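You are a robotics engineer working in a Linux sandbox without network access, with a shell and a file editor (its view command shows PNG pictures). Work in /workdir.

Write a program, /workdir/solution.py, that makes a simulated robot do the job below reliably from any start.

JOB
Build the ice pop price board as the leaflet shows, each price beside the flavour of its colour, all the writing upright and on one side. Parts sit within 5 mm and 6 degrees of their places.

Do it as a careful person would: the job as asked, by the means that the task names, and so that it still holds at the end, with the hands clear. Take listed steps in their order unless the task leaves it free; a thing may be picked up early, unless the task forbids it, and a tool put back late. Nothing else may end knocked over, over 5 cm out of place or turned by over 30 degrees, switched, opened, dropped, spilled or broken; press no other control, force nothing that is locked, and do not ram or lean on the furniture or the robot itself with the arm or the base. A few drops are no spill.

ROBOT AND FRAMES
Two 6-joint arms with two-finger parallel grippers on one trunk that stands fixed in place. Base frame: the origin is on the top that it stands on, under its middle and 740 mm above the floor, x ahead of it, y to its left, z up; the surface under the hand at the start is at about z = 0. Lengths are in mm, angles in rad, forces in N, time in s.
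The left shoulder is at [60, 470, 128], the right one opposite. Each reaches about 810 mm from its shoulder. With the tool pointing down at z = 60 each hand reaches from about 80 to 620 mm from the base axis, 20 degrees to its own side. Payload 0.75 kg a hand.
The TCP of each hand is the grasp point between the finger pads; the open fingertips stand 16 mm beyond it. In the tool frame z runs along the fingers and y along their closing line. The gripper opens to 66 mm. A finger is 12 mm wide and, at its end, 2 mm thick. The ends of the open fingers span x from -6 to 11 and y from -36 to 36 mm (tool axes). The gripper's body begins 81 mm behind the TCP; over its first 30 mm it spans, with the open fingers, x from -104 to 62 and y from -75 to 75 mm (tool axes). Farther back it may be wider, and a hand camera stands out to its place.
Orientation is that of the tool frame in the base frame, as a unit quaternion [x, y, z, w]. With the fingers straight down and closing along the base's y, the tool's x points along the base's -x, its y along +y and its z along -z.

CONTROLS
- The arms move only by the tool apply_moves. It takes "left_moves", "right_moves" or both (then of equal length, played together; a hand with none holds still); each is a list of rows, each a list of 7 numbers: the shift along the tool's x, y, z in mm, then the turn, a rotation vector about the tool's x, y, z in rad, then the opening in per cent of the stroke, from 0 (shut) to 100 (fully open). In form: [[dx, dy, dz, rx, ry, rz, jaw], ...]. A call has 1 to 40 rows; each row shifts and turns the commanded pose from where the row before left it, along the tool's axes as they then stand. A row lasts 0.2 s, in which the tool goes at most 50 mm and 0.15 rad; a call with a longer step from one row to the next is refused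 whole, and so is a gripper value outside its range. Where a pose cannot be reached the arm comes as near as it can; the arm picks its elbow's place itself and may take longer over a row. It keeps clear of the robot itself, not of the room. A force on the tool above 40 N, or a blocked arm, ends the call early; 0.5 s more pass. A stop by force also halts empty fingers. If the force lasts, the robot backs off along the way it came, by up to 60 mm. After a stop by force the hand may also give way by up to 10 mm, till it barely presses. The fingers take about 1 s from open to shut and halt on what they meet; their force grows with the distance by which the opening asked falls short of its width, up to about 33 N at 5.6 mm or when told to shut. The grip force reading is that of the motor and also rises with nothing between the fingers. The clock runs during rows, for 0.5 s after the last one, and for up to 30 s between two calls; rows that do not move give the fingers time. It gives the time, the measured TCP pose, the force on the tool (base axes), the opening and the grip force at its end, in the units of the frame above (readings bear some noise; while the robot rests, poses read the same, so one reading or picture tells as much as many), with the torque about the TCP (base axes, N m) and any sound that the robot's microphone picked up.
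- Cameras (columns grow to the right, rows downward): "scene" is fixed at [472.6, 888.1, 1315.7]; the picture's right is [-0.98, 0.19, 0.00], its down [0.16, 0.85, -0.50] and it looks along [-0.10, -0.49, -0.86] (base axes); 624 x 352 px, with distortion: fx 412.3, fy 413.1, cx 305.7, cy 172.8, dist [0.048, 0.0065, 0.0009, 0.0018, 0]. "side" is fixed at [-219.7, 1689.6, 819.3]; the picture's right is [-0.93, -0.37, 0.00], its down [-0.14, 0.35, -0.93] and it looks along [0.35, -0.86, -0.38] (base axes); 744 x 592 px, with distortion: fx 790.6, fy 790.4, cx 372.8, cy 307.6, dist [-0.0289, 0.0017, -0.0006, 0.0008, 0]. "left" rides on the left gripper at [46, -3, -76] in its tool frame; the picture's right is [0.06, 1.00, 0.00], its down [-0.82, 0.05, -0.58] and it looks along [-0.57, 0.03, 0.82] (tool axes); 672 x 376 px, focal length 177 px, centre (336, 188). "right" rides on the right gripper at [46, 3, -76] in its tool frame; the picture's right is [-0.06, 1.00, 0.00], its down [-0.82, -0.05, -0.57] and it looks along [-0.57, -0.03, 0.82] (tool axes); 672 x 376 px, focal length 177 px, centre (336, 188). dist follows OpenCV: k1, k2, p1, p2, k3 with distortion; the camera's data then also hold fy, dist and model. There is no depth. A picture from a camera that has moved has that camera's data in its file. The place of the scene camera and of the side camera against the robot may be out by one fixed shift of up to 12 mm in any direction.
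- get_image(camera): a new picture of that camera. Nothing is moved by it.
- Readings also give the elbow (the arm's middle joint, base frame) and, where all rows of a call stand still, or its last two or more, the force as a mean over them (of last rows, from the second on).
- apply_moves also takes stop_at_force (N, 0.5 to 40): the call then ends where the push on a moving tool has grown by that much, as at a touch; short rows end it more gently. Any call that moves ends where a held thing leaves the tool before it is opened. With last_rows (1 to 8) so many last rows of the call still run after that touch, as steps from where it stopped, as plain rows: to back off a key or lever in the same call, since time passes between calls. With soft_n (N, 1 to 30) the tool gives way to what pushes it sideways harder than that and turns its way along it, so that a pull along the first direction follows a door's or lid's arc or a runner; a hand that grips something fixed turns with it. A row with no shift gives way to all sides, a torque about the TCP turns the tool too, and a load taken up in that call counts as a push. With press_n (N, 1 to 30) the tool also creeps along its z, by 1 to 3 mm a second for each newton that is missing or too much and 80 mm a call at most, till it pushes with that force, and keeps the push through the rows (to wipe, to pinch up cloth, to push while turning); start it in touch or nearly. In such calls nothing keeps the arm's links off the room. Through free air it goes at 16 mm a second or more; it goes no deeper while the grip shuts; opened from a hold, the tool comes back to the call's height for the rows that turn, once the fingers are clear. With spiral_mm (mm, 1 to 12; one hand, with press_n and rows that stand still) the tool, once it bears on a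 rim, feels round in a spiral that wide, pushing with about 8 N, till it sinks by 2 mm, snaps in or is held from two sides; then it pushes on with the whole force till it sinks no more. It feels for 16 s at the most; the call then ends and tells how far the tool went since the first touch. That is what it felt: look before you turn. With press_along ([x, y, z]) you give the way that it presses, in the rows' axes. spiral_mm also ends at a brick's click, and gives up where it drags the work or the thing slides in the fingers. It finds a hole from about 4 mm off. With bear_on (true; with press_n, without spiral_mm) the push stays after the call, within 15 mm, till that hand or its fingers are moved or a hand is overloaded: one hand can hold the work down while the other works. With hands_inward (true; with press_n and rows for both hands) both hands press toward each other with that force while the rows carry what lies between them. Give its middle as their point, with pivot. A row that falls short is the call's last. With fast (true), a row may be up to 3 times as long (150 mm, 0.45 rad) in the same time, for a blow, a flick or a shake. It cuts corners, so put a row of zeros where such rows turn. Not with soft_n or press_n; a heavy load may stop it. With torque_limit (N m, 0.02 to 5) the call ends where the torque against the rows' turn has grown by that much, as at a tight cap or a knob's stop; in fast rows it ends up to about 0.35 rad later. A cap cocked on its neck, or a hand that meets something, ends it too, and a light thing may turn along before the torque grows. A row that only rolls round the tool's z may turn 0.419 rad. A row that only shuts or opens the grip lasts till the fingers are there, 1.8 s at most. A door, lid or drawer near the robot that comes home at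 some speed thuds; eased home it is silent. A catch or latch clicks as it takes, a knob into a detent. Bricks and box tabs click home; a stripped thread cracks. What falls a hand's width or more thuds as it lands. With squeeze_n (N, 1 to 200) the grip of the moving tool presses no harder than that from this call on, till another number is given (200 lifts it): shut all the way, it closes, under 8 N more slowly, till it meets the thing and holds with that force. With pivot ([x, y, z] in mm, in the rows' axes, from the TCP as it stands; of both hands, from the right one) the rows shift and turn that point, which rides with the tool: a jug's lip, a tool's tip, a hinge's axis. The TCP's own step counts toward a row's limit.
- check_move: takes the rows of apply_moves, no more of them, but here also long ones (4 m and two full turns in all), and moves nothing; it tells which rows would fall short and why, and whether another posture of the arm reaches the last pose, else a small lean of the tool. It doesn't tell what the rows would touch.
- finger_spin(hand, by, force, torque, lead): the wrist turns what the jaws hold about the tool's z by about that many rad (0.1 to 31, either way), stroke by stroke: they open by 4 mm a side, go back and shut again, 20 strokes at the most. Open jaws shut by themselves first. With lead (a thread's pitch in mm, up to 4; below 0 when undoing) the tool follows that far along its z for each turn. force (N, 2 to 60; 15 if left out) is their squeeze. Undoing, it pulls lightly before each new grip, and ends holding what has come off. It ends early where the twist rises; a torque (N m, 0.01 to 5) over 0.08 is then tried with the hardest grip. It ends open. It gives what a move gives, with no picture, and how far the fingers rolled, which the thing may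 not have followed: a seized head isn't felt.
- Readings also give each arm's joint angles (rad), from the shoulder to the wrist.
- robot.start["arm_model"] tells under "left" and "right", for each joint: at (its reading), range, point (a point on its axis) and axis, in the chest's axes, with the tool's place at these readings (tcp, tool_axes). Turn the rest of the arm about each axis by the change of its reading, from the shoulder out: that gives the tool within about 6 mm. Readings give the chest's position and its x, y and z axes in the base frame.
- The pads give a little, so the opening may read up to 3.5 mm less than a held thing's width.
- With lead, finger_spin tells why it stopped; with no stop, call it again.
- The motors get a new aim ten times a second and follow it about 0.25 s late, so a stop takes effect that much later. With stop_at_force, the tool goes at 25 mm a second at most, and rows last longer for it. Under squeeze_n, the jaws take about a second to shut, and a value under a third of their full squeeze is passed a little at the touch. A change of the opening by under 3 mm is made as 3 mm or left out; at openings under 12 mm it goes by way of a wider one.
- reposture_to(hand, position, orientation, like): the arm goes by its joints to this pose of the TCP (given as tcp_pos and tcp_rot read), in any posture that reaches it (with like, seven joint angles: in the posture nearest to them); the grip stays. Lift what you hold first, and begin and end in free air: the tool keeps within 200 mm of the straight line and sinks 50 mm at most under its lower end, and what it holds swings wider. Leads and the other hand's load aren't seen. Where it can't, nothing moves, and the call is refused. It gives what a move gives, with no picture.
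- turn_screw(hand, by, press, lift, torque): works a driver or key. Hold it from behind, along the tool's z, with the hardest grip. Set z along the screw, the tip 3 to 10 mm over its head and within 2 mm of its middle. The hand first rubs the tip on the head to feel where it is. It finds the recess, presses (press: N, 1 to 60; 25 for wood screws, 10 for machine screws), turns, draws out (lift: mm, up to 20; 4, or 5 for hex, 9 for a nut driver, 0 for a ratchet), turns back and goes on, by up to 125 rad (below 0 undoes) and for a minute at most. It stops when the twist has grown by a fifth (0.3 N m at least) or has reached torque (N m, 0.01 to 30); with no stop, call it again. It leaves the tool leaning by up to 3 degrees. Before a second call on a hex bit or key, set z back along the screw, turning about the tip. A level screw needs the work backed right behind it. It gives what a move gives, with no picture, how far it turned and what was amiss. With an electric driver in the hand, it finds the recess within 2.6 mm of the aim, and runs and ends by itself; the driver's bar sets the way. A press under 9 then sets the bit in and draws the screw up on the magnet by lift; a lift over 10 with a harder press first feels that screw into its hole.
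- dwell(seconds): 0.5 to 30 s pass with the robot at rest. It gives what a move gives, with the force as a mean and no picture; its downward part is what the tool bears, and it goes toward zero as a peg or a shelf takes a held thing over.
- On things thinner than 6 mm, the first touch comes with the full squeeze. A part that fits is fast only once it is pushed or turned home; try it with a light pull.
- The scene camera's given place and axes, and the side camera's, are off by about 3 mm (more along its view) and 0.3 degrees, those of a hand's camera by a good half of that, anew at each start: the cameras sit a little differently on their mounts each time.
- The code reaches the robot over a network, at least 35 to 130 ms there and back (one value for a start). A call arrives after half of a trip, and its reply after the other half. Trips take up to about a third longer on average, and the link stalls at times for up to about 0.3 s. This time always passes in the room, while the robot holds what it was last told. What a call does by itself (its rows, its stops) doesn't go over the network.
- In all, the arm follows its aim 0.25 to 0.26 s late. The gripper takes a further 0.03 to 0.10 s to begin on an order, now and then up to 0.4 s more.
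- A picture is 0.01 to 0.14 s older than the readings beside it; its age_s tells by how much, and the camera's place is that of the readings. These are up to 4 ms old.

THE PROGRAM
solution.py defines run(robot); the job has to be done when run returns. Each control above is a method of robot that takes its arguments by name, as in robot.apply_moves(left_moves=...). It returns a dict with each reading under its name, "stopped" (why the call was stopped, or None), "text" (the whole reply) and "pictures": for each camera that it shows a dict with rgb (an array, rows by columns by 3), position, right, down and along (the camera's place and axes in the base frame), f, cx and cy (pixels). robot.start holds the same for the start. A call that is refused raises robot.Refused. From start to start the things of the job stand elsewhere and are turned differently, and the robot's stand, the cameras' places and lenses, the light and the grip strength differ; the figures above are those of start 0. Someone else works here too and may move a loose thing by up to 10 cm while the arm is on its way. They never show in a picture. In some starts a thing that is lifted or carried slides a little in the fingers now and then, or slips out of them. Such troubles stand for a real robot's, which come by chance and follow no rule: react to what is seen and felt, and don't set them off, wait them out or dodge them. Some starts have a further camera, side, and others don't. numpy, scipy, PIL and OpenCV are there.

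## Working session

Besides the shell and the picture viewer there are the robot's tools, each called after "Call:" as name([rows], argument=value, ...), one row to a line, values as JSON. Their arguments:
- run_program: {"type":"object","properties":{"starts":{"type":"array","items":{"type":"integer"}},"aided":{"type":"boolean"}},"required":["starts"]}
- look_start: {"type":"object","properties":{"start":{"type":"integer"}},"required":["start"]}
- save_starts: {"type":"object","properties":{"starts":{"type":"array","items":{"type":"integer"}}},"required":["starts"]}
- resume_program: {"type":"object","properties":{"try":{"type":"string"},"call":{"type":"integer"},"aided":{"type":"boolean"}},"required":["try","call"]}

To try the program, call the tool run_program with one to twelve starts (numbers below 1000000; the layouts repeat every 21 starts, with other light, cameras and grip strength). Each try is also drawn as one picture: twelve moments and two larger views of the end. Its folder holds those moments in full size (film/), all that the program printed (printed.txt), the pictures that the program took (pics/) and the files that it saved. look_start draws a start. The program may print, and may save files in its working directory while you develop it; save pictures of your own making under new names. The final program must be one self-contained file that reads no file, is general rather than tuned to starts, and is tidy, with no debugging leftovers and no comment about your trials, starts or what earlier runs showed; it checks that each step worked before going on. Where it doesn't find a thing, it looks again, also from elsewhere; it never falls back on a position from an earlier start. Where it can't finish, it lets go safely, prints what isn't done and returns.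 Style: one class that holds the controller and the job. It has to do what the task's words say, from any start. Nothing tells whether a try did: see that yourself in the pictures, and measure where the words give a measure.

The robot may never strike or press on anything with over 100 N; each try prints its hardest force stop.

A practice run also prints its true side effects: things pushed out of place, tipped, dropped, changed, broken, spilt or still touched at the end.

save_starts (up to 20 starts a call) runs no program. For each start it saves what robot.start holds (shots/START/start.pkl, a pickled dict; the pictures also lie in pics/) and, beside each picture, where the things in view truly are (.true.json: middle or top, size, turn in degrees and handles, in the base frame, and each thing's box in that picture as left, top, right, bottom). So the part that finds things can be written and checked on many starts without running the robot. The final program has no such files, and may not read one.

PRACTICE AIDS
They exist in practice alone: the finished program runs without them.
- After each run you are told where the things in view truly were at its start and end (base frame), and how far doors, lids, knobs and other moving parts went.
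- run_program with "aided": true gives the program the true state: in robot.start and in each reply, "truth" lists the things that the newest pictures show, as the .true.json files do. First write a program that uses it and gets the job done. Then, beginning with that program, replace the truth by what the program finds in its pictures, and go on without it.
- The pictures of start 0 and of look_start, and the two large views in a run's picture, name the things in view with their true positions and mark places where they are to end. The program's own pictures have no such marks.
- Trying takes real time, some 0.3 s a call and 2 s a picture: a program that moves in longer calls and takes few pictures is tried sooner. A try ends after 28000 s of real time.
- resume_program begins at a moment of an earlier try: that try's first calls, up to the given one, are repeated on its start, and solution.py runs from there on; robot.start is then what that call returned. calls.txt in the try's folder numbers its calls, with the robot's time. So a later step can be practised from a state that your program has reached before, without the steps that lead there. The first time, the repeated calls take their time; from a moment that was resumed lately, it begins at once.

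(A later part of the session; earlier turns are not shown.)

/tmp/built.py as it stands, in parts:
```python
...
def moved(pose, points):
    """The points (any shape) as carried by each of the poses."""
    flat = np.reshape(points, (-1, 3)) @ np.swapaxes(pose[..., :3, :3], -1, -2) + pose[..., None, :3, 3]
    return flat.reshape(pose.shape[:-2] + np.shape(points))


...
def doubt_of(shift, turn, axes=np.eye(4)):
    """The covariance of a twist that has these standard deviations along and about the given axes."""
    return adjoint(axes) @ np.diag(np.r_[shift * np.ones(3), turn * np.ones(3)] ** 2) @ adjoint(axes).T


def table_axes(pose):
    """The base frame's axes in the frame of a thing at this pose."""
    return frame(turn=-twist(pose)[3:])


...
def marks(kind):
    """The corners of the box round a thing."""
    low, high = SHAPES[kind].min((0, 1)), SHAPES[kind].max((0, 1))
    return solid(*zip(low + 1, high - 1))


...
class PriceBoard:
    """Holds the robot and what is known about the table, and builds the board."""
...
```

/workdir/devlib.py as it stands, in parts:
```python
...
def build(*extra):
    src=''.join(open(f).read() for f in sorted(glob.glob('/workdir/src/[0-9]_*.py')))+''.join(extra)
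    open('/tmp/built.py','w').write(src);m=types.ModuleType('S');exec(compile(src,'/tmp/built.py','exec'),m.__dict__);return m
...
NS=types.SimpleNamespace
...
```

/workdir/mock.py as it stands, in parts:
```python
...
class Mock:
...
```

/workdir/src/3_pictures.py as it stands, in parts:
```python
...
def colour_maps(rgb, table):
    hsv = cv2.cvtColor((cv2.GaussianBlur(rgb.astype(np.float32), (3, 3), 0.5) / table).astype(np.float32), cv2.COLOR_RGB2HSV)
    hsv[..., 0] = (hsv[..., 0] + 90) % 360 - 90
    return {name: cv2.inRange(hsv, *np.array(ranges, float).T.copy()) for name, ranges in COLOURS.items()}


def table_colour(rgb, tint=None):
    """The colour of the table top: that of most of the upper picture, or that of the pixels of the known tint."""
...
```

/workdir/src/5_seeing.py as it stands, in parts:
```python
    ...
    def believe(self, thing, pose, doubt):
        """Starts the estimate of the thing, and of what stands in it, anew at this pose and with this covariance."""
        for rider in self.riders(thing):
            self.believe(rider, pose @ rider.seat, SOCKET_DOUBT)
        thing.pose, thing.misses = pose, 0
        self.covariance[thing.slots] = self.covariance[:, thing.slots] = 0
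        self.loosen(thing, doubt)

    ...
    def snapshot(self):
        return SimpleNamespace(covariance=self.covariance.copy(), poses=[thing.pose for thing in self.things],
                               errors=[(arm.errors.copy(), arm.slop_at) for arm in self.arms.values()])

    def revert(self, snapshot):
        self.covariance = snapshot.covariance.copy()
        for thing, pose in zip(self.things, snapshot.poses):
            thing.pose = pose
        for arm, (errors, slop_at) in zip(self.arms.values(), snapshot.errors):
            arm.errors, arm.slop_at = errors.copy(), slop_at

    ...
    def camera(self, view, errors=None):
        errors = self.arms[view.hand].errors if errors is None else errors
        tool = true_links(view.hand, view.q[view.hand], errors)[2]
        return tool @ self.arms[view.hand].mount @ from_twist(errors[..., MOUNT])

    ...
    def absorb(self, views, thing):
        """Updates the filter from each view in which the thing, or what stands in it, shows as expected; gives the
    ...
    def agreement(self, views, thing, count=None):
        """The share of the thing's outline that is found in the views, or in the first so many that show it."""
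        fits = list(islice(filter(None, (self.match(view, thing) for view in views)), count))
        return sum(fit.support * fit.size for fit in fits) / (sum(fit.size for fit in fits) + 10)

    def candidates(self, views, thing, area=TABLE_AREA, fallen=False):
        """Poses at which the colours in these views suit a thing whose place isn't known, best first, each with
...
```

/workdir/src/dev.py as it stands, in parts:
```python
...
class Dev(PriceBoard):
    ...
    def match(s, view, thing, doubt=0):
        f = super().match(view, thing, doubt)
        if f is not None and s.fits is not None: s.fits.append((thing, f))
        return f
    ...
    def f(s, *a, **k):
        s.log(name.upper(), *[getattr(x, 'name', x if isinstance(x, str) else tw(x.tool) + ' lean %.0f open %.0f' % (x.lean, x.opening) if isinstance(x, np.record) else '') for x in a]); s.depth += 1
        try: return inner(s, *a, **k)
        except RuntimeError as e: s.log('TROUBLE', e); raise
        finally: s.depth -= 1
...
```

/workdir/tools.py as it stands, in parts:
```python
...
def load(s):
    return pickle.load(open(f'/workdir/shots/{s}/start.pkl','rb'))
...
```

```bash
cd /workdir; cat src/7_handling.py
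```

```text
    # ------------------------------------------------------------ planning grasps

    def strain(self, hand, tools, costs, heights, obstacles=None, openings=0, ways=None):
        """Adds to the costs how hard it is to come to each tool pose from these heights above it, or along these ways;
        infinite where it can't be done. What is like an attempt that has failed costs more."""
        costs = costs + np.zeros(len(tools))
        some = np.nonzero(np.isfinite(costs))[0]
        if not len(some):
            return costs
        for failed in [tool for other, tool in self.failures if other == hand]:
            costs += 8 * np.exp(-norm(twist(inv(failed) @ tools) / (80, 80, 80, 0.5, 0.5, 0.5), axis=1) ** 2)
        ways = upward(tools) if ways is None else ways
        q = self.joints(hand, frame(np.multiply.outer(heights, ways[some])) @ tools[some])
        least = spare(q).min(0)
        costs[some] += np.where(least > 0.04, np.maximum(0.35 - least, 0) * 8, np.inf)
        openings = (openings + np.zeros(len(tools)))[some]
        for opening in set(openings) if obstacles is not None else ():
            near = np.isfinite(costs[some]) & (openings == opening)
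            if near.any():
                own, room = self.room(hand, q[:, near].reshape(-1, 6), obstacles, gap=opening).reshape(2, len(heights), -1).min(1)
                tight = np.maximum(8 - room, 0) * 0.4 + np.maximum(30 - own, 0) * 0.2
                costs[some[near]] += np.where(np.minimum(own, room) > 2.5, tight, np.inf)
        return costs

    def holds(self, hand, thing, without=()):
        """The grasps in which this hand has the thing or can take it."""
        if thing.holder:
            held = np.array([self.arms[thing.holder].grasp], GRASP).view(np.recarray)
            held.tool = inv(thing.pose)
            return priced(held, [0 if hand == thing.holder else np.inf])
        options = grasps(thing.kind)
        tools = thing.pose @ options.taking
        sound = (abs(tools[:, 2, 1]) < 0.8) & ((options.lean == 0) | (thing.pose[2, 3] < 60))
        return priced(options, self.strain(hand, tools, np.where(sound, options.cost, np.inf), (0, 15, 35, APPROACH),
                                           self.obstacles(without), options.opening))

    def place_strain(self, hand, thing, options):
        """The costs of the grasps with that of putting the thing in its place: one row for each way round that it fits."""
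        (release, entry), rows = self.levels(thing), []
        room = self.obstacles([thing]), options.width + 9
        for turn in (np.eye(4), HALF_TURN)[:1 + (thing.kind == "post")]:
            tools = self.goal(thing) @ turn @ options.tool
            costs = np.where(from_above(options), options.cost, np.inf)
            costs = self.strain(hand, tools, costs, (release, (release + entry) / 2, entry, entry + 25), *room)
            for depth in (20, 40) if release else ():
                costs += np.isinf(self.strain(hand, tools, costs, [max(0, release - depth)], *room))
            rows.append(costs)
        return np.array(rows)

    def plan_direct(self, thing, holds):
        """A plan is a cost, the hand and grasp to take the thing with, and what is then done with it on the way to its
        place: here nothing."""
        plans = [NO_PLAN]
        for hand, options in holds.items():
            options = priced(options, self.place_strain(hand, thing, options).min(0))
            plans += [(grasp.cost, hand, grasp, None) for grasp in options[:1]]
        return cheapest(plans)

    def plan_relay(self, thing, holds, finals):
        """The plan in which the thing is stood on the table, to be taken anew in one of the final grasps."""
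        def best(entries, poses, obstacles=None):
            costs = np.array([self.strain(hand, poses @ grasp.tool, grasp.cost, (0, 30, APPROACH), obstacles, grasp.width + 16)
                              for hand, grasp in entries])
            return costs.min(0), costs.argmin(0)

        first = [(hand, grasp) for hand, options in holds.items() for grasp in options[from_above(options)][:20]]
        second = [(hand, grasp) for hand, options in finals.items() for grasp in options[:20]]
        if not first or not second or thing.kind == "post":
            return NO_PLAN
        obstacles = self.obstacles([thing])
        poses = from_twist(self.random.uniform((40, -450, 0, 0, 0, -np.pi), (560, 450, 0, 0, 0, np.pi), (4000, 6)))
        poses = poses[separation(moved(poses, BULK[thing.kind]), obstacles[1:]) > 22][:500]
        if not len(poses):
            return NO_PLAN
        poses = poses[np.argsort(best(first, poses)[0] + best(second, poses)[0])[:40]]
        (setting, chosen), (taking, _) = (best(leg, poses, obstacles) for leg in (first, second))
        index = (setting + taking).argmin()
        return setting[index] + taking[index] + 5, *first[chosen[index]], partial(self.set_down, thing, poses[index])

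    def plan_handover(self, thing, holds, finals):
        """The plan in which the other hand takes the thing over in the air, if it can in one of the final grasps."""
        def swept(tools, gap):
            """The solids of a hand at each of these poses and on its way back from it."""
            return moved(tools, np.concatenate([hand_shape(gap) - back * Z for back in (0, 30)]))

        plans, obstacles = [NO_PLAN], np.concatenate([self.obstacles([thing]), self.unknown()])
        for giver, taker in OTHER.items():
            first = holds[giver][holds[giver].opening > holds[giver].width + 10][:100] if not thing.holder else holds[giver]
            others = takeovers(thing.kind)
            second = np.concatenate([finals[taker][:60], priced(others, others.cost + 12)[:40]]).view(np.recarray)
            takers = swept(second.tool, second.opening.max())
            second.cost += np.where(separation(takers, BULK[thing.kind]) > 4, 0, np.inf)
            room = np.array([separation(takers, swept(grasp.tool, grasp.width + 10), 16.0) for grasp in first]).reshape(-1, len(second))
            pairs = first.cost[:, None] + second.cost + np.where(room > 5, (16 - room) * 0.5, np.inf)
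            tools = frame(self.random.uniform((120, -250, 130), (450, 250, 350), (8000, 3)), self.random.uniform(-3, 3, (8000, 1)) * Z)
            tools = tools @ DOWN @ frame(turn=self.random.normal(size=(8000, 3)) * (0.7, 0.7, 0))
            tools = tools[spare(self.joints(giver, tools)) > 0.2]
            for index in np.argsort(pairs, None)[:min(40, np.isfinite(pairs).sum())]:
                held, grasp = first[index // len(second)], second[index % len(second)]
                poses, costs = tools @ inv(held.tool), pairs.flat[index] + tools[:, 2, 3] / 200
                ends = {giver: tools, taker: poses @ grasp.tool}
                for room in (None, obstacles):
                    for hand, end in ends.items():
                        costs = self.strain(hand, end, costs, (0, HANDOVER_WAY), room, STROKE, -end[:, :3, 2])
                    costs[np.argsort(costs)[60:]] = np.inf
                for best in np.argsort(costs)[:np.isfinite(costs).sum()]:
                    arms = [self.body(hand, self.joints(hand, end[best])) for hand, end in ends.items()]
                    clearances = [separation(arms[0][None, :4], arms[1]), separation(arms[1][None, :4], arms[0]),
                                  separation(moved(poses[best], BULK[thing.kind])[None], obstacles)]
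                    if min(clearances) > 30:
                        plans.append((costs[best] + 10, giver, held, partial(self.hand_over, thing, grasp, poses[best])))
                        break
        return cheapest(plans)

    def plan(self, thing):
        holds = {hand: self.holds(hand, thing) for hand in HANDS}
        plan = self.plan_direct(thing, holds)
        if plan[0] > 8:
            options = takeovers(thing.kind)
            finals = {hand: priced(options, self.place_strain(hand, thing, options).min(0)) for hand in HANDS}
            plan = cheapest([plan, self.plan_relay(thing, holds, finals)])
            if plan[0] > 20:
                plan = cheapest([plan, self.plan_handover(thing, holds, finals)])
        return plan

    # ------------------------------------------------------------ taking and setting down

    def check_loads(self, stopped):
        for hand, arm in self.arms.items():
            if arm.load and (arm.gap < arm.grasp.width - 4.5 or ("left the tool" in stopped and hand in stopped)):
                thing, arm.load = arm.load, None
                self.forget(thing)
                raise RuntimeError(f"the {thing.name} has slipped out of the {hand} hand")

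    def tool_for(self, thing, pose):
        """The pose of the tool that puts the held thing at this pose."""
        return pose @ inv(thing.pose)

    def rise(self, hand, height, way=Z):
        """Moves the tool straight up, or along the given way, as far as the arm reaches."""
        tools = frame(np.outer(np.linspace(0, height, 11), way)) @ self.tool(hand)
        reached = np.cumprod(spare(self.joints(hand, tools)) > -0.06).sum()
        self.glide(hand, tools[max(0, reached - 1)], free=False)

    def close_on(self, hand, thing, grasp):
        """Shuts the fingers on the thing and makes it this hand's load."""
        arm, miss = self.arms[hand], twist(inv(self.pose(thing) @ grasp.taking) @ self.tool(hand))
        self.set_opening(hand, 0)
        if not grasp.width - 4 < arm.gap < grasp.width + 3:
            thing.misses += 1
            self.set_opening(hand, max(grasp.opening, min(arm.gap + 8, STROKE)))
            raise RuntimeError(f"the fingers didn't close on the {thing.name} as they should")
        if thing.holder:
            self.arms[thing.holder].load = None
        thing.holder, thing.base, arm.load, arm.grasp = hand, None, thing, grasp

        # The fingers centre the thing and line it up with their pads.
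        hold = grasp.tool @ from_twist(miss * (1, 0, 1, 0, 1, 0))
        self.believe(thing, inv(hold), doubt_of((1.5, 0.3, 1.5), (0.008, 0.03, 0.008), hold))

    def pick(self, hand, thing, grasp):
        def tool(height):
            return frame(height * way) @ thing.pose @ grasp.taking

        way = upward(thing.pose @ grasp.taking)
        self.attempt = hand, tool(0)
        self.set_opening(hand, grasp.opening)
        self.travel(hand, tool(APPROACH), keep_off=self.body(hand, self.joints(hand, tool(0))))
        self.loosen(thing, doubt_of((1, 1, 0), (0, 0, 0.01), table_axes(thing.pose)))
        if thing.name not in self.observe(hand).confirmed:
            thing.misses += 1
            raise RuntimeError(f"the {thing.name} doesn't show where it was")
        if not self.failures and any(norm(other.pose[:3, 3] - tool(0)[:3, 3]) < 200 for other in self.strays()):
            raise RuntimeError(f"something near the {thing.name} doesn't show where it was")
        self.glide(hand, tool(34))
        if self.settle(hand, tool(34), 1.8, 3) > 6:
            raise RuntimeError(f"the {hand} hand doesn't get to the {thing.name}")
        self.glide(hand, tool(0), free=False)
        self.settle(hand, tool(0), 2.5, 1, free=False)
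        self.close_on(hand, thing, grasp)
        self.rise(hand, LIFT, way)

    def check_grip(self, thing, observer=None):
        """Measures how the thing lies in the fingers, in which it may have slid."""
        hands = [hand for hand in (observer, thing.holder) if hand]
        for doubt in (1, 3, 8):
            self.loosen(thing, doubt_of(np.array([1.5, 0.05, 1.5]) * doubt, np.array([0.002, 0.03, 0.002]) * doubt, inv(thing.pose)))
            thing.misses = 0
            if any([thing.name in self.observe(hand).confirmed for hand in hands]) and not thing.misses:
                return
        if thing.misses >= len(hands):
            raise RuntimeError(f"the {thing.name} doesn't show in the hand as it should")

    def let_go(self, thing, pose, doubt):
        """Opens the hand and lifts it off the thing, which is then expected at this pose."""
        hand, arm = thing.holder, self.arms[thing.holder]
        thing.holder = arm.load = None
        self.believe(thing, pose, doubt)
        self.set_opening(hand, arm.grasp.width + 14)
        self.rise(hand, max(60, (FOOT_TOP + PIN_TOP + 45 - self.tool(hand)[2, 3]) * (thing.base is not None)))

    def set_down(self, thing, pose):
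        hand, tool = thing.holder, self.tool_for(thing, pose)
        self.attempt = hand, tool
        self.travel(hand, raised(tool, APPROACH), keep_off=self.body(hand, self.joints(hand, tool)))
        self.check_grip(thing)
        tool = self.tool_for(thing, pose)
        self.glide(hand, raised(tool, 8))
        self.settle(hand, raised(tool, 8), 2, 2)
        self.glide(hand, raised(tool, -1), free=False)
        self.let_go(thing, pose, STANDING_DOUBT)
        self.locate(thing)

    def hand_over(self, thing, grasp, pose):
        """Holds the thing at this pose, where the other hand takes it in the given grasp."""
        def tool(back):
            return self.pose(thing) @ grasp.tool @ frame(-back * Z)

        giver, taker = thing.holder, OTHER[thing.holder]
        self.attempt = taker, pose @ grasp.tool
        self.set_opening(taker, grasp.opening)
        self.travel(giver, self.tool_for(thing, pose), keep_off=self.body(giver, self.joints(giver, self.tool_for(thing, pose))))
        if not self.go(taker, self.joints(taker, tool(HANDOVER_WAY))):
            raise RuntimeError(f"no free way for the {taker} arm")
        self.check_grip(thing, taker)
        self.glide(taker, tool(35))
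        self.check_grip(thing, taker)
        if self.settle(taker, tool(30), 1.5, 4) > 5:
            raise RuntimeError(f"the {taker} hand doesn't get to the {thing.name}")
        self.glide(taker, tool(0), free=False)
        self.settle(taker, tool(0), 2, 2, free=False)
        self.close_on(taker, thing, grasp)
        self.set_opening(giver, self.arms[giver].grasp.width + 10)
        self.rise(giver, HANDOVER_WAY, -self.tool(giver)[:3, 2])
        self.check_grip(thing, giver)

    def present(self, thing):
        """Holds the thing upright in the open with its front toward the other arm."""
        hand = thing.holder
        poses = from_twist(self.random.uniform((120, -250, 100, 0, 0, -np.pi), (420, 250, 280, 0, 0, np.pi), (600, 6)))
        toward = unit(SHOULDER[OTHER[hand]] - poses[:, :3, 3])
        room = separation(moved(poses, BULK[thing.kind]), self.obstacles(), 120.0)
        costs = np.where(room > 40, 6 * (toward * poses[:, :3, 1]).sum(1) - room / 30, np.inf)
        costs = self.strain(hand, self.tool_for(thing, poses), costs, (-25, 0), self.obstacles(), STROKE)
        self.attempt = hand, self.tool_for(thing, poses[costs.argmin()])
        self.travel(*self.attempt)

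    def fetch(self, thing):
        """Gets the thing into a hand, held so that it can be put in its place."""
        for _ in range(7):
            if thing.kind in WRITING_FIELD and not thing.oriented:
                self.orient(thing)
            cost, hand, grasp, detour = self.plan(thing)
            if np.isinf(cost):
                break
            if not thing.holder:
                self.pick(hand, thing, grasp)
            if detour:
                detour()
            elif thing.oriented or thing.kind not in WRITING_FIELD:
                return
            else:
                self.present(thing)
        raise RuntimeError(f"no grasp takes the {thing.name} to its place")
```

```bash
cd /workdir; cat src/8_job.py src/dev.py src/x_drop.py; cat mk.py lg.sh; ls runs
```

```text
    # ------------------------------------------------------------ the board

    def seat_of(self, thing):
        """The thing's place in the frame of the foot."""
        if thing.kind == "post":
            return frame((SOCKETS[self.posts.index(thing)], 0, FOOT_TOP))
        if thing.kind == "headboard":
            return frame((0, 0, FOOT_TOP + POST_TOP))
        middle = np.mean(SOCKETS[:2] if thing.kind == "slat" else SOCKETS[1:])
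        return frame((middle, 0, FOOT_TOP + ROW_HEIGHT * ROWS.index(thing.colour)))

    def levels(self, thing):
        """Heights above its place: the highest at which the thing may be let go, and that of the first touch."""
        if thing.kind in ENTRY:
            return 0, ENTRY[thing.kind]
        below = ROW_HEIGHT * ROWS.index(thing.colour)
        return max(0, POST_TOP - 34 - below), PIN_TOP - below

    def goal(self, thing, height=0):
        """The thing's pose at this height above its place, lined up with the posts that take it."""
        pose = raised(self.foot.pose @ self.seat_of(thing), height)
        if thing.kind == "post":
            return pose
        posts = {"slat": self.posts[:2], "tile": self.posts[1:], "headboard": self.posts[::2]}[thing.kind]
        level = min(self.seat_of(thing)[2, 3] - FOOT_TOP + height, POST_TOP)
        first, last = (moved(post.pose, level * Z) for post in posts)
        along = unit((last - first) * (1, 1, 0))
        return from_axes(along, np.cross(Z, along), Z, np.r_[(first + last)[:2] / 2, pose[2, 3]])

    def height(self, thing):
        """How far the thing is above its place."""
        return self.pose(thing)[2, 3] - self.goal(thing)[2, 3]

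    def insert(self, thing):
        hand, grasp = thing.holder, self.arms[thing.holder].grasp
        release, entry = self.levels(thing)
        if self.place_strain(hand, thing, self.holds(hand, thing)).argmin():
            self.turn_frame(thing, HALF_TURN)

        def tool(height):
            return self.tool_for(thing, self.goal(thing, height))

        def lowest(obstacles):
            heights = np.arange(0, release + 1, 4)
            q = self.joints(hand, np.array([tool(height) for height in heights]))
            blocked = (self.room(hand, q, obstacles, gap=grasp.width + 14).min(0) < 5) | (spare(q) < 0)
            return min(max(heights[blocked], default=-4) + 4, release)

        self.attempt = hand, tool(0)
        deepest = self.body(hand, self.joints(hand, tool(lowest(self.obstacles()))))
        self.travel(hand, tool(entry + 25), keep_off=deepest)
        low = marks(thing.kind)[:4]
        points = np.vstack([moved(self.goal(thing, height), low) for height in (entry - 10, entry + 20)])
        subjects = [thing, self.foot] + [post for post in self.posts if post.base is self.foot]
        self.set_opening(OTHER[hand], STROKE)
        observer = self.face_toward(points, subjects, np.outer((-1, 1), self.foot.pose[:3, 1]),
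                                    max(140, 0.75 * np.ptp(low)), deepest)
        self.loosen(self.foot, doubt_of((0.5, 0.5, 0), (0, 0, 0.003)))
        self.check_grip(thing, observer)
        if self.foot.misses > 1:
            raise RuntimeError("the foot doesn't show where it was")
        if thing.kind in WRITING_FIELD and self.front(thing) == 1:
            thing.oriented = False
            raise RuntimeError(f"the writing of the {thing.name} is at its back")
        for _ in range(4):
            self.glide(hand, tool(entry + 9))
            self.check_grip(thing, observer)
            self.settle(hand, tool(entry + 5), 1.0, 5)
            depth = release if thing.kind in ENTRY else entry - 26
            self.glide(hand, tool(depth), step=8, free=False)
            self.check_grip(thing, observer)
            if self.height(thing) < depth + 6:
                break
            self.glide(hand, tool(entry + 12), free=False)
        else:
            raise RuntimeError(f"the {thing.name} doesn't go in")
        if thing.kind in ENTRY:
            self.glide(hand, tool(-6), free=False)
        else:
            self.glide(hand, tool(lowest(np.concatenate([self.obstacles(), self.other_arm(hand)]))), free=False)
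        thing.base, thing.seat = self.foot, self.seat_of(thing)
        self.let_go(thing, self.goal(thing), SOCKET_DOUBT + doubt_of((0.5, 0.5, 1.5), 0))

    def is_seated(self, thing):
        if thing.pose is None or thing.holder or self.foot.pose is None:
            return False
        turns = (np.eye(4), HALF_TURN)[:1 + (thing.kind == "post" or not thing.oriented)]
        misses = twist(inv(self.foot.pose @ self.seat_of(thing)) @ thing.pose @ np.array(turns))
        return ((norm(misses[:, :3], axis=1) < 4.5) & (norm(misses[:, 3:], axis=1) < np.radians(5.5))).any()

    def strays(self):
        """The things on the table that have lately not shown where they were."""
        return [thing for thing in self.things if thing.misses and thing.pose is not None and not thing.holder and thing.base is None]

    def withdraw(self):
        """Takes both hands clear of each other and of what is on the table."""
        for hand in self.free_hands():
            if self.room(hand, self.arms[hand].q[None], self.other_arm(hand))[1, 0] < 15:
                self.set_opening(hand, max(self.arms[hand].opening, self.arms[hand].gap + 10))
                self.rise(hand, HANDOVER_WAY, -self.tool(hand)[:3, 2])
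        for hand, arm in self.arms.items():
            for _ in range(5):
                if self.room(hand, arm.q[None], np.concatenate([self.obstacles(), CLUTTER]))[1, 0] < 15:
                    self.rise(hand, 30)

    def install(self, thing):
        """Puts the thing in its place, starting over from wherever it is when a step fails."""
        self.failures = []
        for attempt in range(8):
            self.attempt = None
            try:
                if attempt:
                    self.withdraw()
                for other in self.strays():
                    if other is not thing and other.misses > (0 if attempt else 1):
                        self.locate(other)
                if not thing.holder and (thing.pose is None or thing.misses):
                    self.locate(thing)
                if not self.is_seated(thing):
                    self.fetch(thing)
                    self.insert(thing)
                    if not (self.examine(thing, np.outer((-1, 1), self.foot.pose[:3, 1])) and self.is_seated(thing)):
                        thing.misses += 1
                        raise RuntimeError(f"the {thing.name} doesn't show in its place")
                thing.base, thing.seat = self.foot, self.seat_of(thing)
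                return
            except RuntimeError as trouble:
                print(trouble)
                self.failures += [self.attempt] if self.attempt else []
        raise RuntimeError(f"the {thing.name} can't be put in its place")

    def direct_cost(self, thing, without=()):
        return self.plan_direct(thing, {hand: self.holds(hand, thing, without) for hand in HANDS})[0]

    def assign_posts(self):
        """Orders the posts so that each is within easy reach of a hand that serves its socket."""
        costs, posts = np.zeros((3, 3)), self.posts
        for shift in range(3):
            self.posts = posts[-shift:] + posts[:-shift]
            for socket, post in enumerate(self.posts):
                costs[(socket - shift) % 3, socket] = min(self.direct_cost(post, without=posts), 99)
        self.posts = [posts[index] for index in min(permutations(range(3)), key=lambda order: norm(costs[order, range(3)]))]

    def prepare(self):
        """Finds all the things and the side on which each bears its writing."""
        for hand in HANDS:
            self.synchronise(hand)
        for _ in range(3):
            if self.clutter is UNSURVEYED:
                self.survey_table()
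        if self.foot.pose is None:
            raise RuntimeError("the foot is nowhere to be seen")
        self.locate(self.block)
        for thing in self.pieces + [self.headboard]:
            self.locate(thing)
            self.orient(thing)
        self.assign_posts()

    def build(self):
        self.prepare()
        for _ in self.posts:
            waiting = [post for post in self.posts if post.base is not self.foot]
            self.install(min(waiting, key=lambda post: 0 if post.pose is None else self.direct_cost(post)))
        for thing in self.pieces + [self.headboard]:
            self.install(thing)
        self.park_all()


def run(robot):
    PriceBoard(robot).build()


# ======== development logging
import pickle, time, os, traceback
LOG = open('log.txt', 'w', buffering=1)
def f1(v, n=1): return ' '.join('%.*f' % (n, x) for x in np.ravel(v))
def tw(P): e = twist(P); return f1(e[:3]) + ' | ' + f1(np.degrees(e[3:]))
class Wrap:
    def __init__(s, r): s.r = r; s.start = r.start; s.Refused = r.Refused; s.n = 0; s.t = 0; s.last = r.start; s.truth = None
    def __getattr__(s, k):
        def call(**a):
            s.n += 1; o = getattr(s.r, k)(**a); s.t = o.get('time', s.t)
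            if 'left_tcp_pos' in o: s.last = o
            if o.get('stopped') or o.get('heard'): LOG.write('   !! call %d %s %s\n' % (s.n, o.get('stopped'), o.get('heard')))
            if 'truth' in o: s.truth = o['truth']
            if k == 'get_image': s.rgb = o['pictures'][a['camera']]['rgb']
            return o
        return call
class Dev(PriceBoard):
    depth = 0; npic = 0; fits = None
    def log(s, *a): LOG.write('%5.0f c%d %s%s\n' % (s.robot.t, s.robot.n, ' ' * s.depth, ' '.join(map(str, a))))
    def picture(s, hand):
        v = super().picture(hand); s.npic += 1; v.n = s.npic; v.rgb = s.robot.rgb; return v
    def match(s, view, thing, doubt=0):
        f = super().match(view, thing, doubt)
        if f is not None and s.fits is not None: s.fits.append((thing, f))
        return f
    def state(s):
        ix = lambda t: None if t is None else [x.name for x in s.things].index(t.name)
        return dict(cov=s.covariance.astype(np.float32), arms={h: {**vars(a), 'load': ix(a.load), 'errors': a.errors.copy()} for h, a in s.arms.items()},
                    things=[{**vars(t), 'base': ix(t.base), 'faces': dict(t.faces)} for t in s.things], posts=[ix(p) for p in s.posts])
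    def observe(s, hand):
        s.fits = []; before = s.state(); v = super().observe(hand); fits, s.fits = s.fits, None
        im = cv2.resize(v.rgb, None, fx=2, fy=2, interpolation=cv2.INTER_CUBIC)
        for t, f in fits:
            for u, m, o in zip(f.edges.pixels, f.matched, f.edges.outline):
                cv2.circle(im, tuple(np.rint(((u + .5) * 2 - .5) * 16).astype(int)), 12, ((0, 255, 255) if f.good else (255, 160, 0)) if m else (255, 0, 0) if o else (128, 0, 255), -1, cv2.LINE_AA, 4)
        cv2.imwrite('o%03d.jpg' % v.n, im[..., ::-1], [1, 88])
        if KEEP: pickle.dump(dict(state=before, hand=hand, q=v.q, gap=v.gap, png=cv2.imencode('.png', v.rgb)[1], focal=v.focal, centre=v.centre), open('s%03d.pkl' % v.n, 'wb'))
        short = lambda t: ''.join(w[0] for w in t.name.split()) if ' ' in t.name else t.name[:4]
        s.log('pic', v.n, hand, 'ok', sum(f.good for t, f in fits), 'bad', *['%s:%.2f/%.0f/%.0f' % (short(t), f.support, f.size, f.change @ np.linalg.solve(f.prior, f.change)) for t, f in fits if not f.good],
              *['HELD %.2f/%.0f d %s' % (f.support, f.size, tw(from_twist(f.change))) for t, f in fits if t.holder])
        return v
    def follow(s, hand, path, slack=0.002, free=True):
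        a = s.arms[hand]; rec = dict(hand=hand, q0=a.q.copy(), aim0=a.aim.copy(), path=np.array(path), lag=a.lag.copy(), free=free, load=a.load and a.load.kind, slack=slack)
        super().follow(hand, path, slack, free); MOVES.append({**rec, 'q': a.q.copy(), 'aim': a.aim.copy()})
        if len(path) < 12:
            T = true_links(hand, path[-1], s.arms[hand].errors)[2]; N = s.tool(hand); e = s.foot.pose[:3, :3].T @ (N[:3, 3] - T[:3, 3]) if s.foot.pose is not None else [0]
            s.log('  mv', hand[0], len(path), 'z %.0f miss' % N[2, 3], f1(e), '| %.1f' % np.degrees(norm(twist(inv(T) @ N)[3:])), 'F', f1(s.robot.last[hand + '_contact_force'], 0))
    def check_grip(s, thing, observer=None):
        super().check_grip(thing, observer); a = s.arms[thing.holder]
        s.log('grip', tw(inv(a.grasp.tool) @ inv(thing.pose)), 'gap %.1f' % a.gap, 'to goal', tw(inv(s.goal(thing, s.height(thing))) @ s.pose(thing)), 'h %.1f' % s.height(thing))
    def is_seated(s, thing):
        s.log('SEAT', thing.name, tw(inv(s.foot.pose @ s.seat_of(thing)) @ thing.pose)); return super().is_seated(thing)
    def orient(s, thing):
        super().orient(thing); s.log('faces', thing.name, {k: (round(float(v[0]), 2), round(float(ink(v[1])), 3)) for k, v in thing.faces.items()}, thing.oriented, thing.writing and -1 in thing.faces and 'like %.2f %.2f ref %.2f' % (likeness(thing.faces[-1][1], thing.writing[1]), likeness(thing.faces[-1][1][::-1, ::-1], thing.writing[1]), thing.writing[0]))
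    def recognise(s, views, thing, area=TABLE_AREA):
        if KEEP: pickle.dump(dict(state=s.state(), thing=thing.name, area=area, views=[dict(hand=v.hand, q=v.q, gap=v.gap, png=cv2.imencode('.png', v.rgb)[1], focal=v.focal, centre=v.centre) for v in views], truth=s.robot.truth), open('r%03d.pkl' % s.npic, 'wb'))
        ok = super().recognise(views, thing, area)
        if ok:
            c = moved(thing.pose, (BULK[thing.kind].min((0, 1)) + BULK[thing.kind].max((0, 1))) / 2); s.log('FOUND', thing.name, f1(c), 'x', f1(thing.pose[:3, 0], 2), 'z', f1(thing.pose[:3, 2], 2))
            if s.robot.truth: s.log('TRUE', min((t for t in s.robot.truth if 'centre' in t), key=lambda t: norm(t['centre'] - c)))
        return ok
    def plan(s, thing):
        t0 = time.process_time(); p = super().plan(thing); s.log('plan %.1f' % p[0], p[1], p[3] and p[3].func.__name__, 'cpu %.0f' % (time.process_time() - t0)); return p
    def turn_frame(s, thing, turn):
        s.log('turn', thing.name, f1(np.diag(turn)[:3], 0)); super().turn_frame(thing, turn)
def traced(name):
    inner = getattr(Dev, name)
    def f(s, *a, **k):
        s.log(name.upper(), *[getattr(x, 'name', x if isinstance(x, str) else tw(x.tool) + ' lean %.0f open %.0f' % (x.lean, x.opening) if isinstance(x, np.record) else '') for x in a]); s.depth += 1
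        try: return inner(s, *a, **k)
        except RuntimeError as e: s.log('TROUBLE', e); raise
        finally: s.depth -= 1
    setattr(Dev, name, f)
for n in 'install pick insert set_down seek survey_table let_go withdraw hand_over present recognise locate'.split(): traced(n)
KEEP = True; MOVES = []
def run(robot):
    b = Dev(Wrap(robot)); t0 = time.process_time()
    try: b.build()
    except Exception: print(traceback.format_exc()[-700:])
    pickle.dump(MOVES, open('moves.pkl', 'wb')); b.log('END cpu %.0f' % (time.process_time() - t0), 'pics', b.npic)

class Drop(Dev):
    stage = None; left = {}
    def rise(s, hand, height, way=Z):
        s.stage = 'lift' if height == LIFT else None
        try: super().rise(hand, height, way)
        finally: s.stage = None
    def travel(s, hand, tool, keep_off=ROOM[:0]):
        s.stage = 'travel'
        try: super().travel(hand, tool, keep_off)
        finally: s.stage = None
    def play(s, hand, aims):
        a = s.arms[hand]; todo = a.load and s.left.get(a.load.name)
        if todo and todo[0] == s.stage and len(aims) > 5:
            todo.pop(0); k = len(aims) if s.stage == 'lift' else int(s.random.uniform(.15, .6) * min(len(aims), 40)) + 2
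            poses = link_poses(hand, np.vstack([a.aim, aims[:k]]))[2]
            rows = [r + [0. if i < k - 2 else 100.] for i, r in enumerate(twist(inv(poses[:-1]) @ poses[1:]).tolist())]
            s.read(s.robot.apply_moves(**{hand + '_moves': rows})); a.aim = aims[k - 1]; a.opening = STROKE
            s.log('FORCED DROP', a.load.name, f1(s.pose(a.load)[:3, 3], 0)); s.check_loads('left the tool ' + hand)
        super().play(hand, aims)
    def build(s):
        s.left = {'post 1': ['lift'], 'post 2': ['travel'], 'post 3': ['lift'], 'green slat': ['travel'], 'green tile': ['travel'], 'brown slat': ['travel'], 'brown tile': ['travel'], 'headboard': ['travel']}
        s.pieces = s.pieces[:4]; s.prepare()
        for t in s.posts + s.pieces + [s.headboard]:
            try: s.install(t)
            except RuntimeError as e:
                print(e); s.withdraw()
                if t.kind == 'post' or t.holder: break
        s.park_all()
Dev = Drop
import glob,sys
src=''.join(open(f).read() for f in sorted(glob.glob('/workdir/src/[0-9]_*.py')))
if 'final' not in sys.argv: src+=open('/workdir/src/dev.py').read()
for f in sys.argv[1:]:
    if f.endswith('.py'): src+=open(f).read()
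compile(src,'s','exec');open('/workdir/solution.py','w').write(src);print(len(src.splitlines()),'lines')
#!/bin/bash
# lg.sh run [from to] : condensed log
grep -v -E ' (mv|pic|grip|faces|LET_GO|WITHDRAW|LOCATE|RECOGNISE|INSERT) ' runs/$1/log.txt | grep -v -E '(WITHDRAW|SURVEY_TABLE)$' | awk -v a=${2:-0} -v b=${3:-99999} '{t=($1=="!!")?t:$1+0} t>=a&&t<=b' | sed -E "s/'(foot_top_z|box|handles|size)': \[[^]]*\],? ?//g; s/; the commanded pose is now the measured one//; s/ +/ /g" | cut -c1-${W:-190}
002_start0
003_start1
003_start18
003_start4
004_start1
005_start0
005_start10
005_start11
005_start12
005_start16
005_start19
005_start2
005_start3
005_start5
005_start6
005_start7
005_start9
006_start0
007_start5
008_start5
009_start0
009_start1
009_start14
009_start5
010_start5
011_start5
012_start13
012_start2
```

```bash
cd /workdir; cat devlib.py ed.py sh.py; ls runs/012_start2 | grep -E '^r' | tr '\n' ' '; ls runs/012_start13 | grep -E '^r' | tr '\n' ' '; W=150 ./lg.sh 012_start2 560 900; W=150 ./lg.sh 012_start13 1080 1330
```

```text
import types,glob,pickle,numpy as np,cv2
from tools import *
np.set_printoptions(precision=2,suppress=True,linewidth=200)
def build(*extra):
    src=''.join(open(f).read() for f in sorted(glob.glob('/workdir/src/[0-9]_*.py')))+''.join(extra)
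    open('/tmp/built.py','w').write(src);m=types.ModuleType('S');exec(compile(src,'/tmp/built.py','exec'),m.__dict__);return m
COL=dict(coconut='white',strawberry='pink',mango='yellow',chocolate='brown',lime='green')
def true_things(S,start):
    out=[]
    for t in truth(start%21):
        n=t['name'];k=next((k for k in('foot','block','post','headboard','slat','tile','leaflet') if k in n),None)
        if not k: continue
        c=dict(foot='foot',block='block',post='post',headboard='blue',leaflet='white').get(k) or COL.get(n.split()[0],n.split()[0])
        out.append((k,c,S.frame([*t['centre'][:2],t['foot_top_z'][0]+(30 if k=='post' else 0)],np.radians(t['yaw'])*S.Z)))
    return out
def overlay(rgb,fits,k=2):
    im=cv2.resize(rgb,None,fx=k,fy=k,interpolation=cv2.INTER_CUBIC)
    for f in fits:
        for u,m,o in zip(f.edges.pixels,f.matched,f.edges.outline):
            cv2.circle(im,tuple(np.rint(((u+.5)*k-.5)*16).astype(int)),14,((0,255,255) if f.good else (255,160,0)) if m else (255,0,0) if o else (128,0,255),-1,cv2.LINE_AA,4)
    return im
NS=types.SimpleNamespace
def survey_views(S,f):
    D=pickle.load(open(f,'rb'));rob=NS(start=D['start']);b=S.PriceBoard(rob);views=[]
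    for v in D['views']:
        for h in S.HANDS:b.arms[h].q=v['q'][h]
        rob.get_image=lambda camera:dict(pictures={camera:v['pic']});views.append(b.picture(v['hand']));views[-1].rgb=v['pic']['rgb']
    b.clutter=b.clutter[:0]
    return b,views
def errors(S,b,st,sym=True):
    out={};T=true_things(S,st)
    for t in b.things:
        c=[P for k,c,P in T if k==t.kind and (k not in('slat','tile') or c==t.colour)]
        if t.pose is None: out[t.name]=None
        elif c:
            e=min((S.twist(S.inv(P)@t.pose@F) for P in c for F in([np.eye(4),S.HALF_TURN] if t.kind not in('foot','leaflet') and (sym or t.kind in('post','block')) else [np.eye(4)])),key=lambda e:S.norm(e[:3])+100*S.norm(e[3:]));out[t.name]=np.r_[e[:3],np.degrees(e[3:])]
    return out
def restore(S,run,n):
    from mock import Mock
    d=glob.glob(f'/workdir/runs/{run}')[0];D=pickle.load(open(d+'/s%03d.pkl'%n,'rb'));st=D['state']
    rob=Mock(S,int(d.split('start')[1])%21%20);b=S.PriceBoard(rob);b.clutter=S.CLUTTER;b.covariance=st['cov'].astype(float)+1e-9*np.eye(len(st['cov']))
    T=lambda i:None if i is None else b.things[i]
    for t,x in zip(b.things,st['things']):vars(t).update(x);t.base=T(x['base'])
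    for h,a in b.arms.items():vars(a).update(st['arms'][h]);a.load=T(st['arms'][h]['load']);rob.q[h]=a.q.copy();rob.cmd[h]=S.link_poses(h,a.aim)[2];rob.gap[h]=a.gap
    b.posts=[T(i) for i in st['posts']];b.by={t.name:t for t in b.things};b.hand=D['hand']
    rgb=cv2.imdecode(D['png'],1);a=b.arms[b.hand];C=S.link_poses(b.hand,D['q'][b.hand])[2]@a.mount
    pic=dict(rgb=rgb,right=C[:3,0],down=C[:3,1],along=C[:3,2],position=C[:3,3],f=D['focal'],cx=D['centre'][0]+.5,cy=D['centre'][1]+.5)
    rob.get_image=lambda camera:dict(pictures={camera:pic});b.rgb=rgb
    return b
def load_pic(f):
    p={k:np.array(v) for k,v in json.load(open(f[:-3]+'json')).items()};p['rgb']=cv2.imread(f)[...,::-1].copy();p['f']=float(p['f']);return p
def run_views(S,run,n=22):
    """survey views of a run, from its pics"""
    d=glob.glob(f'/workdir/runs/{run}')[0];start=dict(pictures={});D=pickle.load(open(sorted(glob.glob(d+'/s[0-9]*.pkl'))[0],'rb'))['state']
    from mock import Mock
    rob=Mock(S,int(d.split('start')[1])%21%20);b=S.PriceBoard(rob);views=[]
    for h in S.HANDS:b.arms[h].mount=D['arms'][h]['mount']
    for f in [f for f in sorted(glob.glob(d+'/pics/*.png')) if '/000_' not in f][:n]:
        h=f.split('_')[-1][:-4];p=load_pic(f);rob.get_image=lambda camera:dict(pictures={camera:p})
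        b.arms[S.OTHER[h]].q=S.joint_angles(S.OTHER[h],S.stand_pose(S.OTHER[h],*S.HOME));views.append(b.picture(h));views[-1].rgb=p['rgb']
    return b,views
def sub(f,a,b):
    f='/workdir/src/'+[n for n in __import__('os').listdir('/workdir/src') if n.startswith(str(f)+'_')][0]
    s=open(f).read();assert s.count(a)==1,(f,a,s.count(a));open(f,'w').write(s.replace(a,b))
def between(f,a,z,b):
    f='/workdir/src/'+[n for n in __import__('os').listdir('/workdir/src') if n.startswith(str(f)+'_')][0]
    s=open(f).read();assert s.count(a)==1,(f,a,s.count(a));i=s.index(a);j=s.index(z,i) if z else len(s);open(f,'w').write(s[:i]+b+s[j:])
# sh.py run pic[,pic..] [scale] [x0,y0,x1,y1 in 2x pixels]
import sys,cv2,glob,numpy as np
from tools import *
d=glob.glob('runs/'+sys.argv[1])[0];k=float(sys.argv[3]) if len(sys.argv)>3 else .5;ims=[]
for n in sys.argv[2].split(','):
    im=cv2.imread(d+'/o%03d.jpg'%int(n))[...,::-1]
    if len(sys.argv)>4:
        a=list(map(int,sys.argv[4].split(',')));im=im[a[1]:a[3],a[0]:a[2]]
    ims.append(label(cv2.resize(im,None,fx=k,fy=k,interpolation=cv2.INTER_AREA if k<1 else cv2.INTER_CUBIC),n))
save('g',grid(ims,min(len(ims),max(1,1500//ims[0].shape[1]))))
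r036.pkl r052.pkl r056.pkl r078.pkl r080.pkl r082.pkl r084.pkl r086.pkl r088.pkl r094.pkl r099.pkl r115.pkl r119.pkl r141.pkl r157.pkl r038.pkl r042.pkl r064.pkl r066.pkl r068.pkl r070.pkl r072.pkl r074.pkl r078.pkl r082.pkl r104.pkl r106.pkl r108.pkl r119.pkl r123.pkl r145.pkl r147.pkl r149.pkl r151.pkl r153.pkl r155.pkl r161.pkl r166.pkl r170.pkl r186.pkl r200.pkl r204.pkl r226.pkl r250.pkl r271.pkl r301.pkl r326.pkl r349.pkl  575 c231 FOUND post block 537.7 -31.6 18.5 x 0.59 0.81 -0.00 z 0.00 0.00 1.00
 575 c231 TRUE {'name': 'post block', 'centre': [536.0, -33.0, 19.0], 'yaw': -127.0, 'tilt': 0, }
 575 c231 SEEK post 1
 606 c241 FOUND post 1 496.2 -88.8 110.4 x 0.58 0.82 -0.00 z 0.00 0.00 1.00
 606 c241 TRUE {'name': 'grooved post', 'centre': [494.0, -89.0, 110.0], 'yaw': -126.0, 'tilt': 0, }
 606 c241 SEAT post 1 102.2 147.0 -2.9 | -0.1 0.1 136.1
 606 c241 plan 2.5 right None cpu 0
 606 c241 PICK right post 1 0.0 0.0 138.0 | 173.9 -0.0 46.6 lean 0 open 40
 624 c251 turn post 1 -1 -1 1
 648 c271 SEAT post 1 0.6 0.3 1.4 | -0.2 0.2 0.3
 648 c271 INSTALL post 2
 648 c271 SEAT post 2 -33.2 196.6 -2.6 | -0.1 0.2 135.9
 648 c271 plan 2.6 right None cpu 0
 648 c271 PICK right post 2 0.0 0.0 138.0 | 0.0 135.0 -0.0 lean 0 open 40
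 667 c281 turn post 2 -1 -1 1
 669 c282 FORCED DROP post 2 365 -91 99
 669 c282 TROUBLE the post 2 has slipped out of the right hand
 674 c286 SEEK post 2
 808 c356 FOUND post 2 412.9 -167.4 13.2 x 0.00 0.00 -1.00 z -0.32 -0.95 -0.00
 808 c356 TRUE {'name': 'grooved post', 'centre': [411.0, -167.0, 13.0], 'yaw': -109.0, 'tilt': 90, }
 808 c356 SEAT post 2 16.6 86.5 -26.8 | 21.7 88.2 -21.6
 808 c356 plan 9.6 right None cpu 0
 808 c356 PICK right post 2 -8.0 0.0 60.0 | 155.9 -0.0 90.0 lean 0 open 40
 822 c363 turn post 2 -1 -1 1
 847 c379 SEAT post 2 -0.1 0.8 -0.0 | -0.5 0.1 -0.1
 847 c379 INSTALL green slat
 847 c379 SEAT green slat -243.4 -69.6 -40.1 | -0.1 -0.0 -34.7
 847 c379 plan 1.1 left None cpu 4
 847 c379 PICK left green slat 0.0 0.0 29.0 | 0.0 170.0 0.0 lean 0 open 34
 !! call 387 None thud
 866 c387 FORCED DROP green slat 272 215 227
 866 c387 TROUBLE the green slat has slipped out of the left hand
 866 c387 SEEK green slat
 892 c398 FOUND green slat 213.3 272.5 9.4 x 0.50 0.86 -0.00 z -0.86 0.50 -0.00
 892 c398 TRUE {'name': 'lime slat', 'centre': [214.0, 272.0, 9.0], 'yaw': -121.0, 'tilt': 90, }
 892 c398 SEAT green slat -200.0 -65.4 -30.7 | -37.1 -104.8 104.9
 892 c398 turn green slat -1 -1 1
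 892 c398 plan 18.7 left f cpu 5
 892 c398 PICK left green slat -50.0 10.5 16.0 | 90.0 0.0 -0.0 lean 0 open 48
 1091 c437 FOUND post 1 449.3 -111.3 110.3 x 0.15 0.99 -0.00 z -0.00 0.00 1.00
 1091 c437 TRUE {'name': 'grooved post', 'centre': [449.0, -112.0, 110.0], 'yaw': -99.0, 'tilt': 0, }
 1091 c437 SEAT post 1 36.0 146.1 -3.1 | -0.1 0.1 171.3
 1091 c437 plan 0.3 right None cpu 1
 1091 c437 PICK right post 1 0.0 0.0 138.0 | 0.0 165.0 -0.0 lean 0 open 40
 1106 c447 turn post 1 -1 -1 1
 1132 c466 SEAT post 1 -0.1 0.4 0.7 | -0.4 0.1 -0.1
 1132 c466 INSTALL post 2
 1132 c466 SEAT post 2 -118.8 156.6 -3.1 | 0.2 0.1 170.9
 1132 c466 plan 1.3 right None cpu 1
 1132 c466 PICK right post 2 0.0 0.0 138.0 | 0.0 150.0 -0.0 lean 0 open 40
 1145 c476 turn post 2 -1 -1 1
 !! call 477 None thud
 1147 c477 FORCED DROP post 2 319 -149 111
 1147 c477 TROUBLE the post 2 has slipped out of the right hand
 1147 c477 SEEK post 2
 1285 c547 FOUND post 2 513.3 -92.7 40.8 x -0.36 0.91 0.19 z 0.86 0.40 -0.30
 1285 c547 TRUE {'name': 'grooved post', 'centre': [512.0, -92.0, 41.0], 'yaw': -69.0, 'tilt': 108, }
 1285 c547 SEAT post 2 -39.6 146.7 22.4 | 14.6 -129.6 -90.5
 1285 c547 plan 34.6 right f cpu 2
 1285 c547 PICK right post 2 0.0 8.0 25.0 | 58.1 58.1 -75.7 lean 0 open 42
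 1302 c554 HAND_OVER post 2 -8.0 0.0 138.0 | 166.3 -0.0 68.9 lean 0 open 40 
 1320 c569 plan 3.1 left None cpu 0
```

```bash
cd /workdir; cat >> devlib.py <<'EOF'
def restore_r(S,run,n):
    from mock import Mock
    d=glob.glob(f'/workdir/runs/{run}')[0];D=pickle.load(open(d+'/r%03d.pkl'%n,'rb'));st=D['state']
    rob=Mock(S,int(d.split('start')[1])%21%20);b=S.PriceBoard(rob);b.clutter=S.CLUTTER;b.covariance=st['cov'].astype(float)+1e-9*np.eye(len(st['cov']))
    T=lambda i:None if i is None else b.things[i]
    for t,x in zip(b.things,st['things']):vars(t).update(x);t.base=T(x['base'])
    for h,a in b.arms.items():vars(a).update(st['arms'][h]);a.load=T(st['arms'][h]['load'])
    b.posts=[T(i) for i in st['posts']];b.by={t.name:t for t in b.things};views=[]
    for v in D['views']:
        rgb=cv2.imdecode(v['png'],1);tab=S.table_colour(rgb,b.arms[v['hand']].tint)
        views.append(NS(hand=v['hand'],q=v['q'],gap=v['gap'],image=((rgb/255)**2.2).astype(np.float32),colours=S.colour_maps(rgb,tab),focal=v['focal'],centre=v['centre'],rgb=rgb))
    return b,views,b.by[D['thing']],D['area']
EOF
cat > r1.py <<'EOF'
import sys,time
from devlib import *
S=build()
for arg in sys.argv[1:]:
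    run,n=arg.split(':');b,views,t,area=restore_r(S,run,int(n));t0=time.time()
    print(arg,t.name,len(views),'views last',t.last_pose[:3,3] if t.last_pose is not None else None)
    mid=S.marks(t.kind).mean(0)
    for pose,loose in b.candidates(views,t,area,True)[:5]:
        sv=b.snapshot();tilt=.1 if loose else .001
        b.believe(t,pose,S.doubt_of((7,7,4 if loose else .45),(tilt,tilt,.08),S.table_axes(pose)))
        vs=sorted(views,key=lambda v:S.norm(v.camera[:3,3]-pose[:3,3]));b.absorb(vs[:5],t)
        print('  ',loose,S.moved(pose,mid).round(),pose[:3,2].round(2),'->',S.moved(t.pose,mid).round(),t.pose[:3,2].round(2),'agree %.2f'%b.agreement(views,t),[round(f.support,2) for f in (b.match(v,t) for v in vs[:6]) if f]);b.revert(sv)
    print('  cpu %.0f'%(time.time()-t0))
EOF
export OMP_NUM_THREADS=1 OPENBLAS_NUM_THREADS=1; grep -n -E 'RECOGNISE|pic ' runs/012_start2/log.txt | awk '$2>=674 && $2<=808' | cut -c1-110 | head -30; python r1.py 012_start2:115 012_start2:119 012_start13:166 012_start13:170
```

```text
242:  674 c286   pic 111 left ok 6 bad
245:  680 c288    pic 112 right ok 6 bad pt:0.57/39/1
247:  683 c290    pic 113 left ok 6 bad wt:0.48/23/0
248:  687 c292    pic 114 right ok 4 bad pb:0.52/52/1
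249:  691 c294    pic 115 right ok 7 bad
250:  691 c294    RECOGNISE  post 2 
252:  697 c296    pic 116 left ok 4 bad
254:  700 c298    pic 117 left ok 5 bad
256:  702 c300    pic 118 right ok 5 bad
257:  707 c302    pic 119 right ok 5 bad
258:  707 c302    RECOGNISE  post 2 
277:  785 c350    RECOGNISE  post 2
279:  801 c352     pic 142 right ok 4 bad wt:0.59/58/9
280:  805 c354     pic 143 right ok 6 bad
282:  808 c356     pic 144 right ok 7 bad
012_start2:115 post 2 4 views last [364.75 -90.51  98.92]
   True [ 402. -262.  195.] [-0.09 -1.   -0.01] -> [ 402. -262.  195.] [-0.09 -1.   -0.01] agree 0.00 [np.float64(0.0)]
   True [ 399. -293.  195.] [-0.09 -1.    0.01] -> [ 399. -293.  195.] [-0.09 -1.    0.01] agree 0.00 []
   True [ 405. -241.  195.] [-0.1  -0.99  0.03] -> [ 405. -241.  195.] [-0.1  -0.99  0.03] agree 0.00 [np.float64(0.0), np.float64(0.0)]
   True [571.  25.  76.] [ 0.68  0.48 -0.56] -> [571.  25.  76.] [ 0.68  0.48 -0.56] agree 0.42 [np.float64(0.59)]
   True [534. -66.  53.] [-0.22 -0.83 -0.5 ] -> [525. -56.  49.] [-0.23 -0.83 -0.5 ] agree 0.40 [np.float64(0.56), np.float64(0.53), np.float64(0.35)]
  cpu 2
012_start2:119 post 2 8 views last [364.75 -90.51  98.92]
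   False [596. -22.  13.] [-0.56 -0.83  0.  ] -> [596. -22.  13.] [-0.56 -0.83  0.  ] agree 0.00 []
   True [ 389. -374.  197.] [-0.13 -0.99 -0.01] -> [ 389. -374.  197.] [-0.13 -0.99 -0.01] agree 0.00 []
  cpu 3
012_start13:166 post 3 4 views last [453.63  36.86  59.59]
   True [ 628. -194.  134.] [ 0.55 -0.82 -0.16] -> [ 623. -195.  131.] [ 0.51 -0.84 -0.16] agree 0.57 [np.float64(0.73)]
   True [ 579. -122.  151.] [ 0.56 -0.81 -0.18] -> [ 579. -122.  151.] [ 0.56 -0.81 -0.18] agree 0.19 [np.float64(0.37), np.float64(0.11)]
   True [ 543. -198.  141.] [-0.34  0.92  0.21] -> [ 543. -198.  141.] [-0.34  0.92  0.21] agree 0.10 [np.float64(0.21)]
   True [ 522. -141.  151.] [-0.33  0.92  0.2 ] -> [ 521. -138.  155.] [-0.32  0.92  0.23] agree 0.25 [np.float64(0.09), np.float64(0.35), np.float64(0.3)]
   False [ 556. -229.   13.] [-0.34  0.94  0.  ] -> [ 556. -229.   13.] [-0.34  0.94  0.  ] agree 0.39 [np.float64(0.46), np.float64(0.8)]
  cpu 2
012_start13:170 post 3 8 views last [453.63  36.86  59.59]
   True [ 668. -251.  120.] [ 0.57 -0.8  -0.2 ] -> [ 668. -251.  120.] [ 0.57 -0.8  -0.2 ] agree 0.00 [np.float64(0.0)]
   True [ 606. -238.  170.] [-0.48  0.87  0.13] -> [ 606. -238.  170.] [-0.48  0.87  0.13] agree 0.12 [np.float64(0.0), np.float64(0.22)]
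   True [ 642. -218.  129.] [ 0.57 -0.8  -0.17] -> [ 642. -218.  129.] [ 0.57 -0.8  -0.17] agree 0.00 [np.float64(0.0)]
   True [ 671. -258.  120.] [-0.57  0.79  0.23] -> [ 671. -258.  120.] [-0.57  0.79  0.23] agree 0.35 [np.float64(0.37)]
   True [ 563. -244.  130.] [-0.29  0.94  0.18] -> [ 563. -244.  130.] [-0.29  0.94  0.18] agree 0.23 [np.float64(0.0), np.float64(0.36)]
  cpu 3
```

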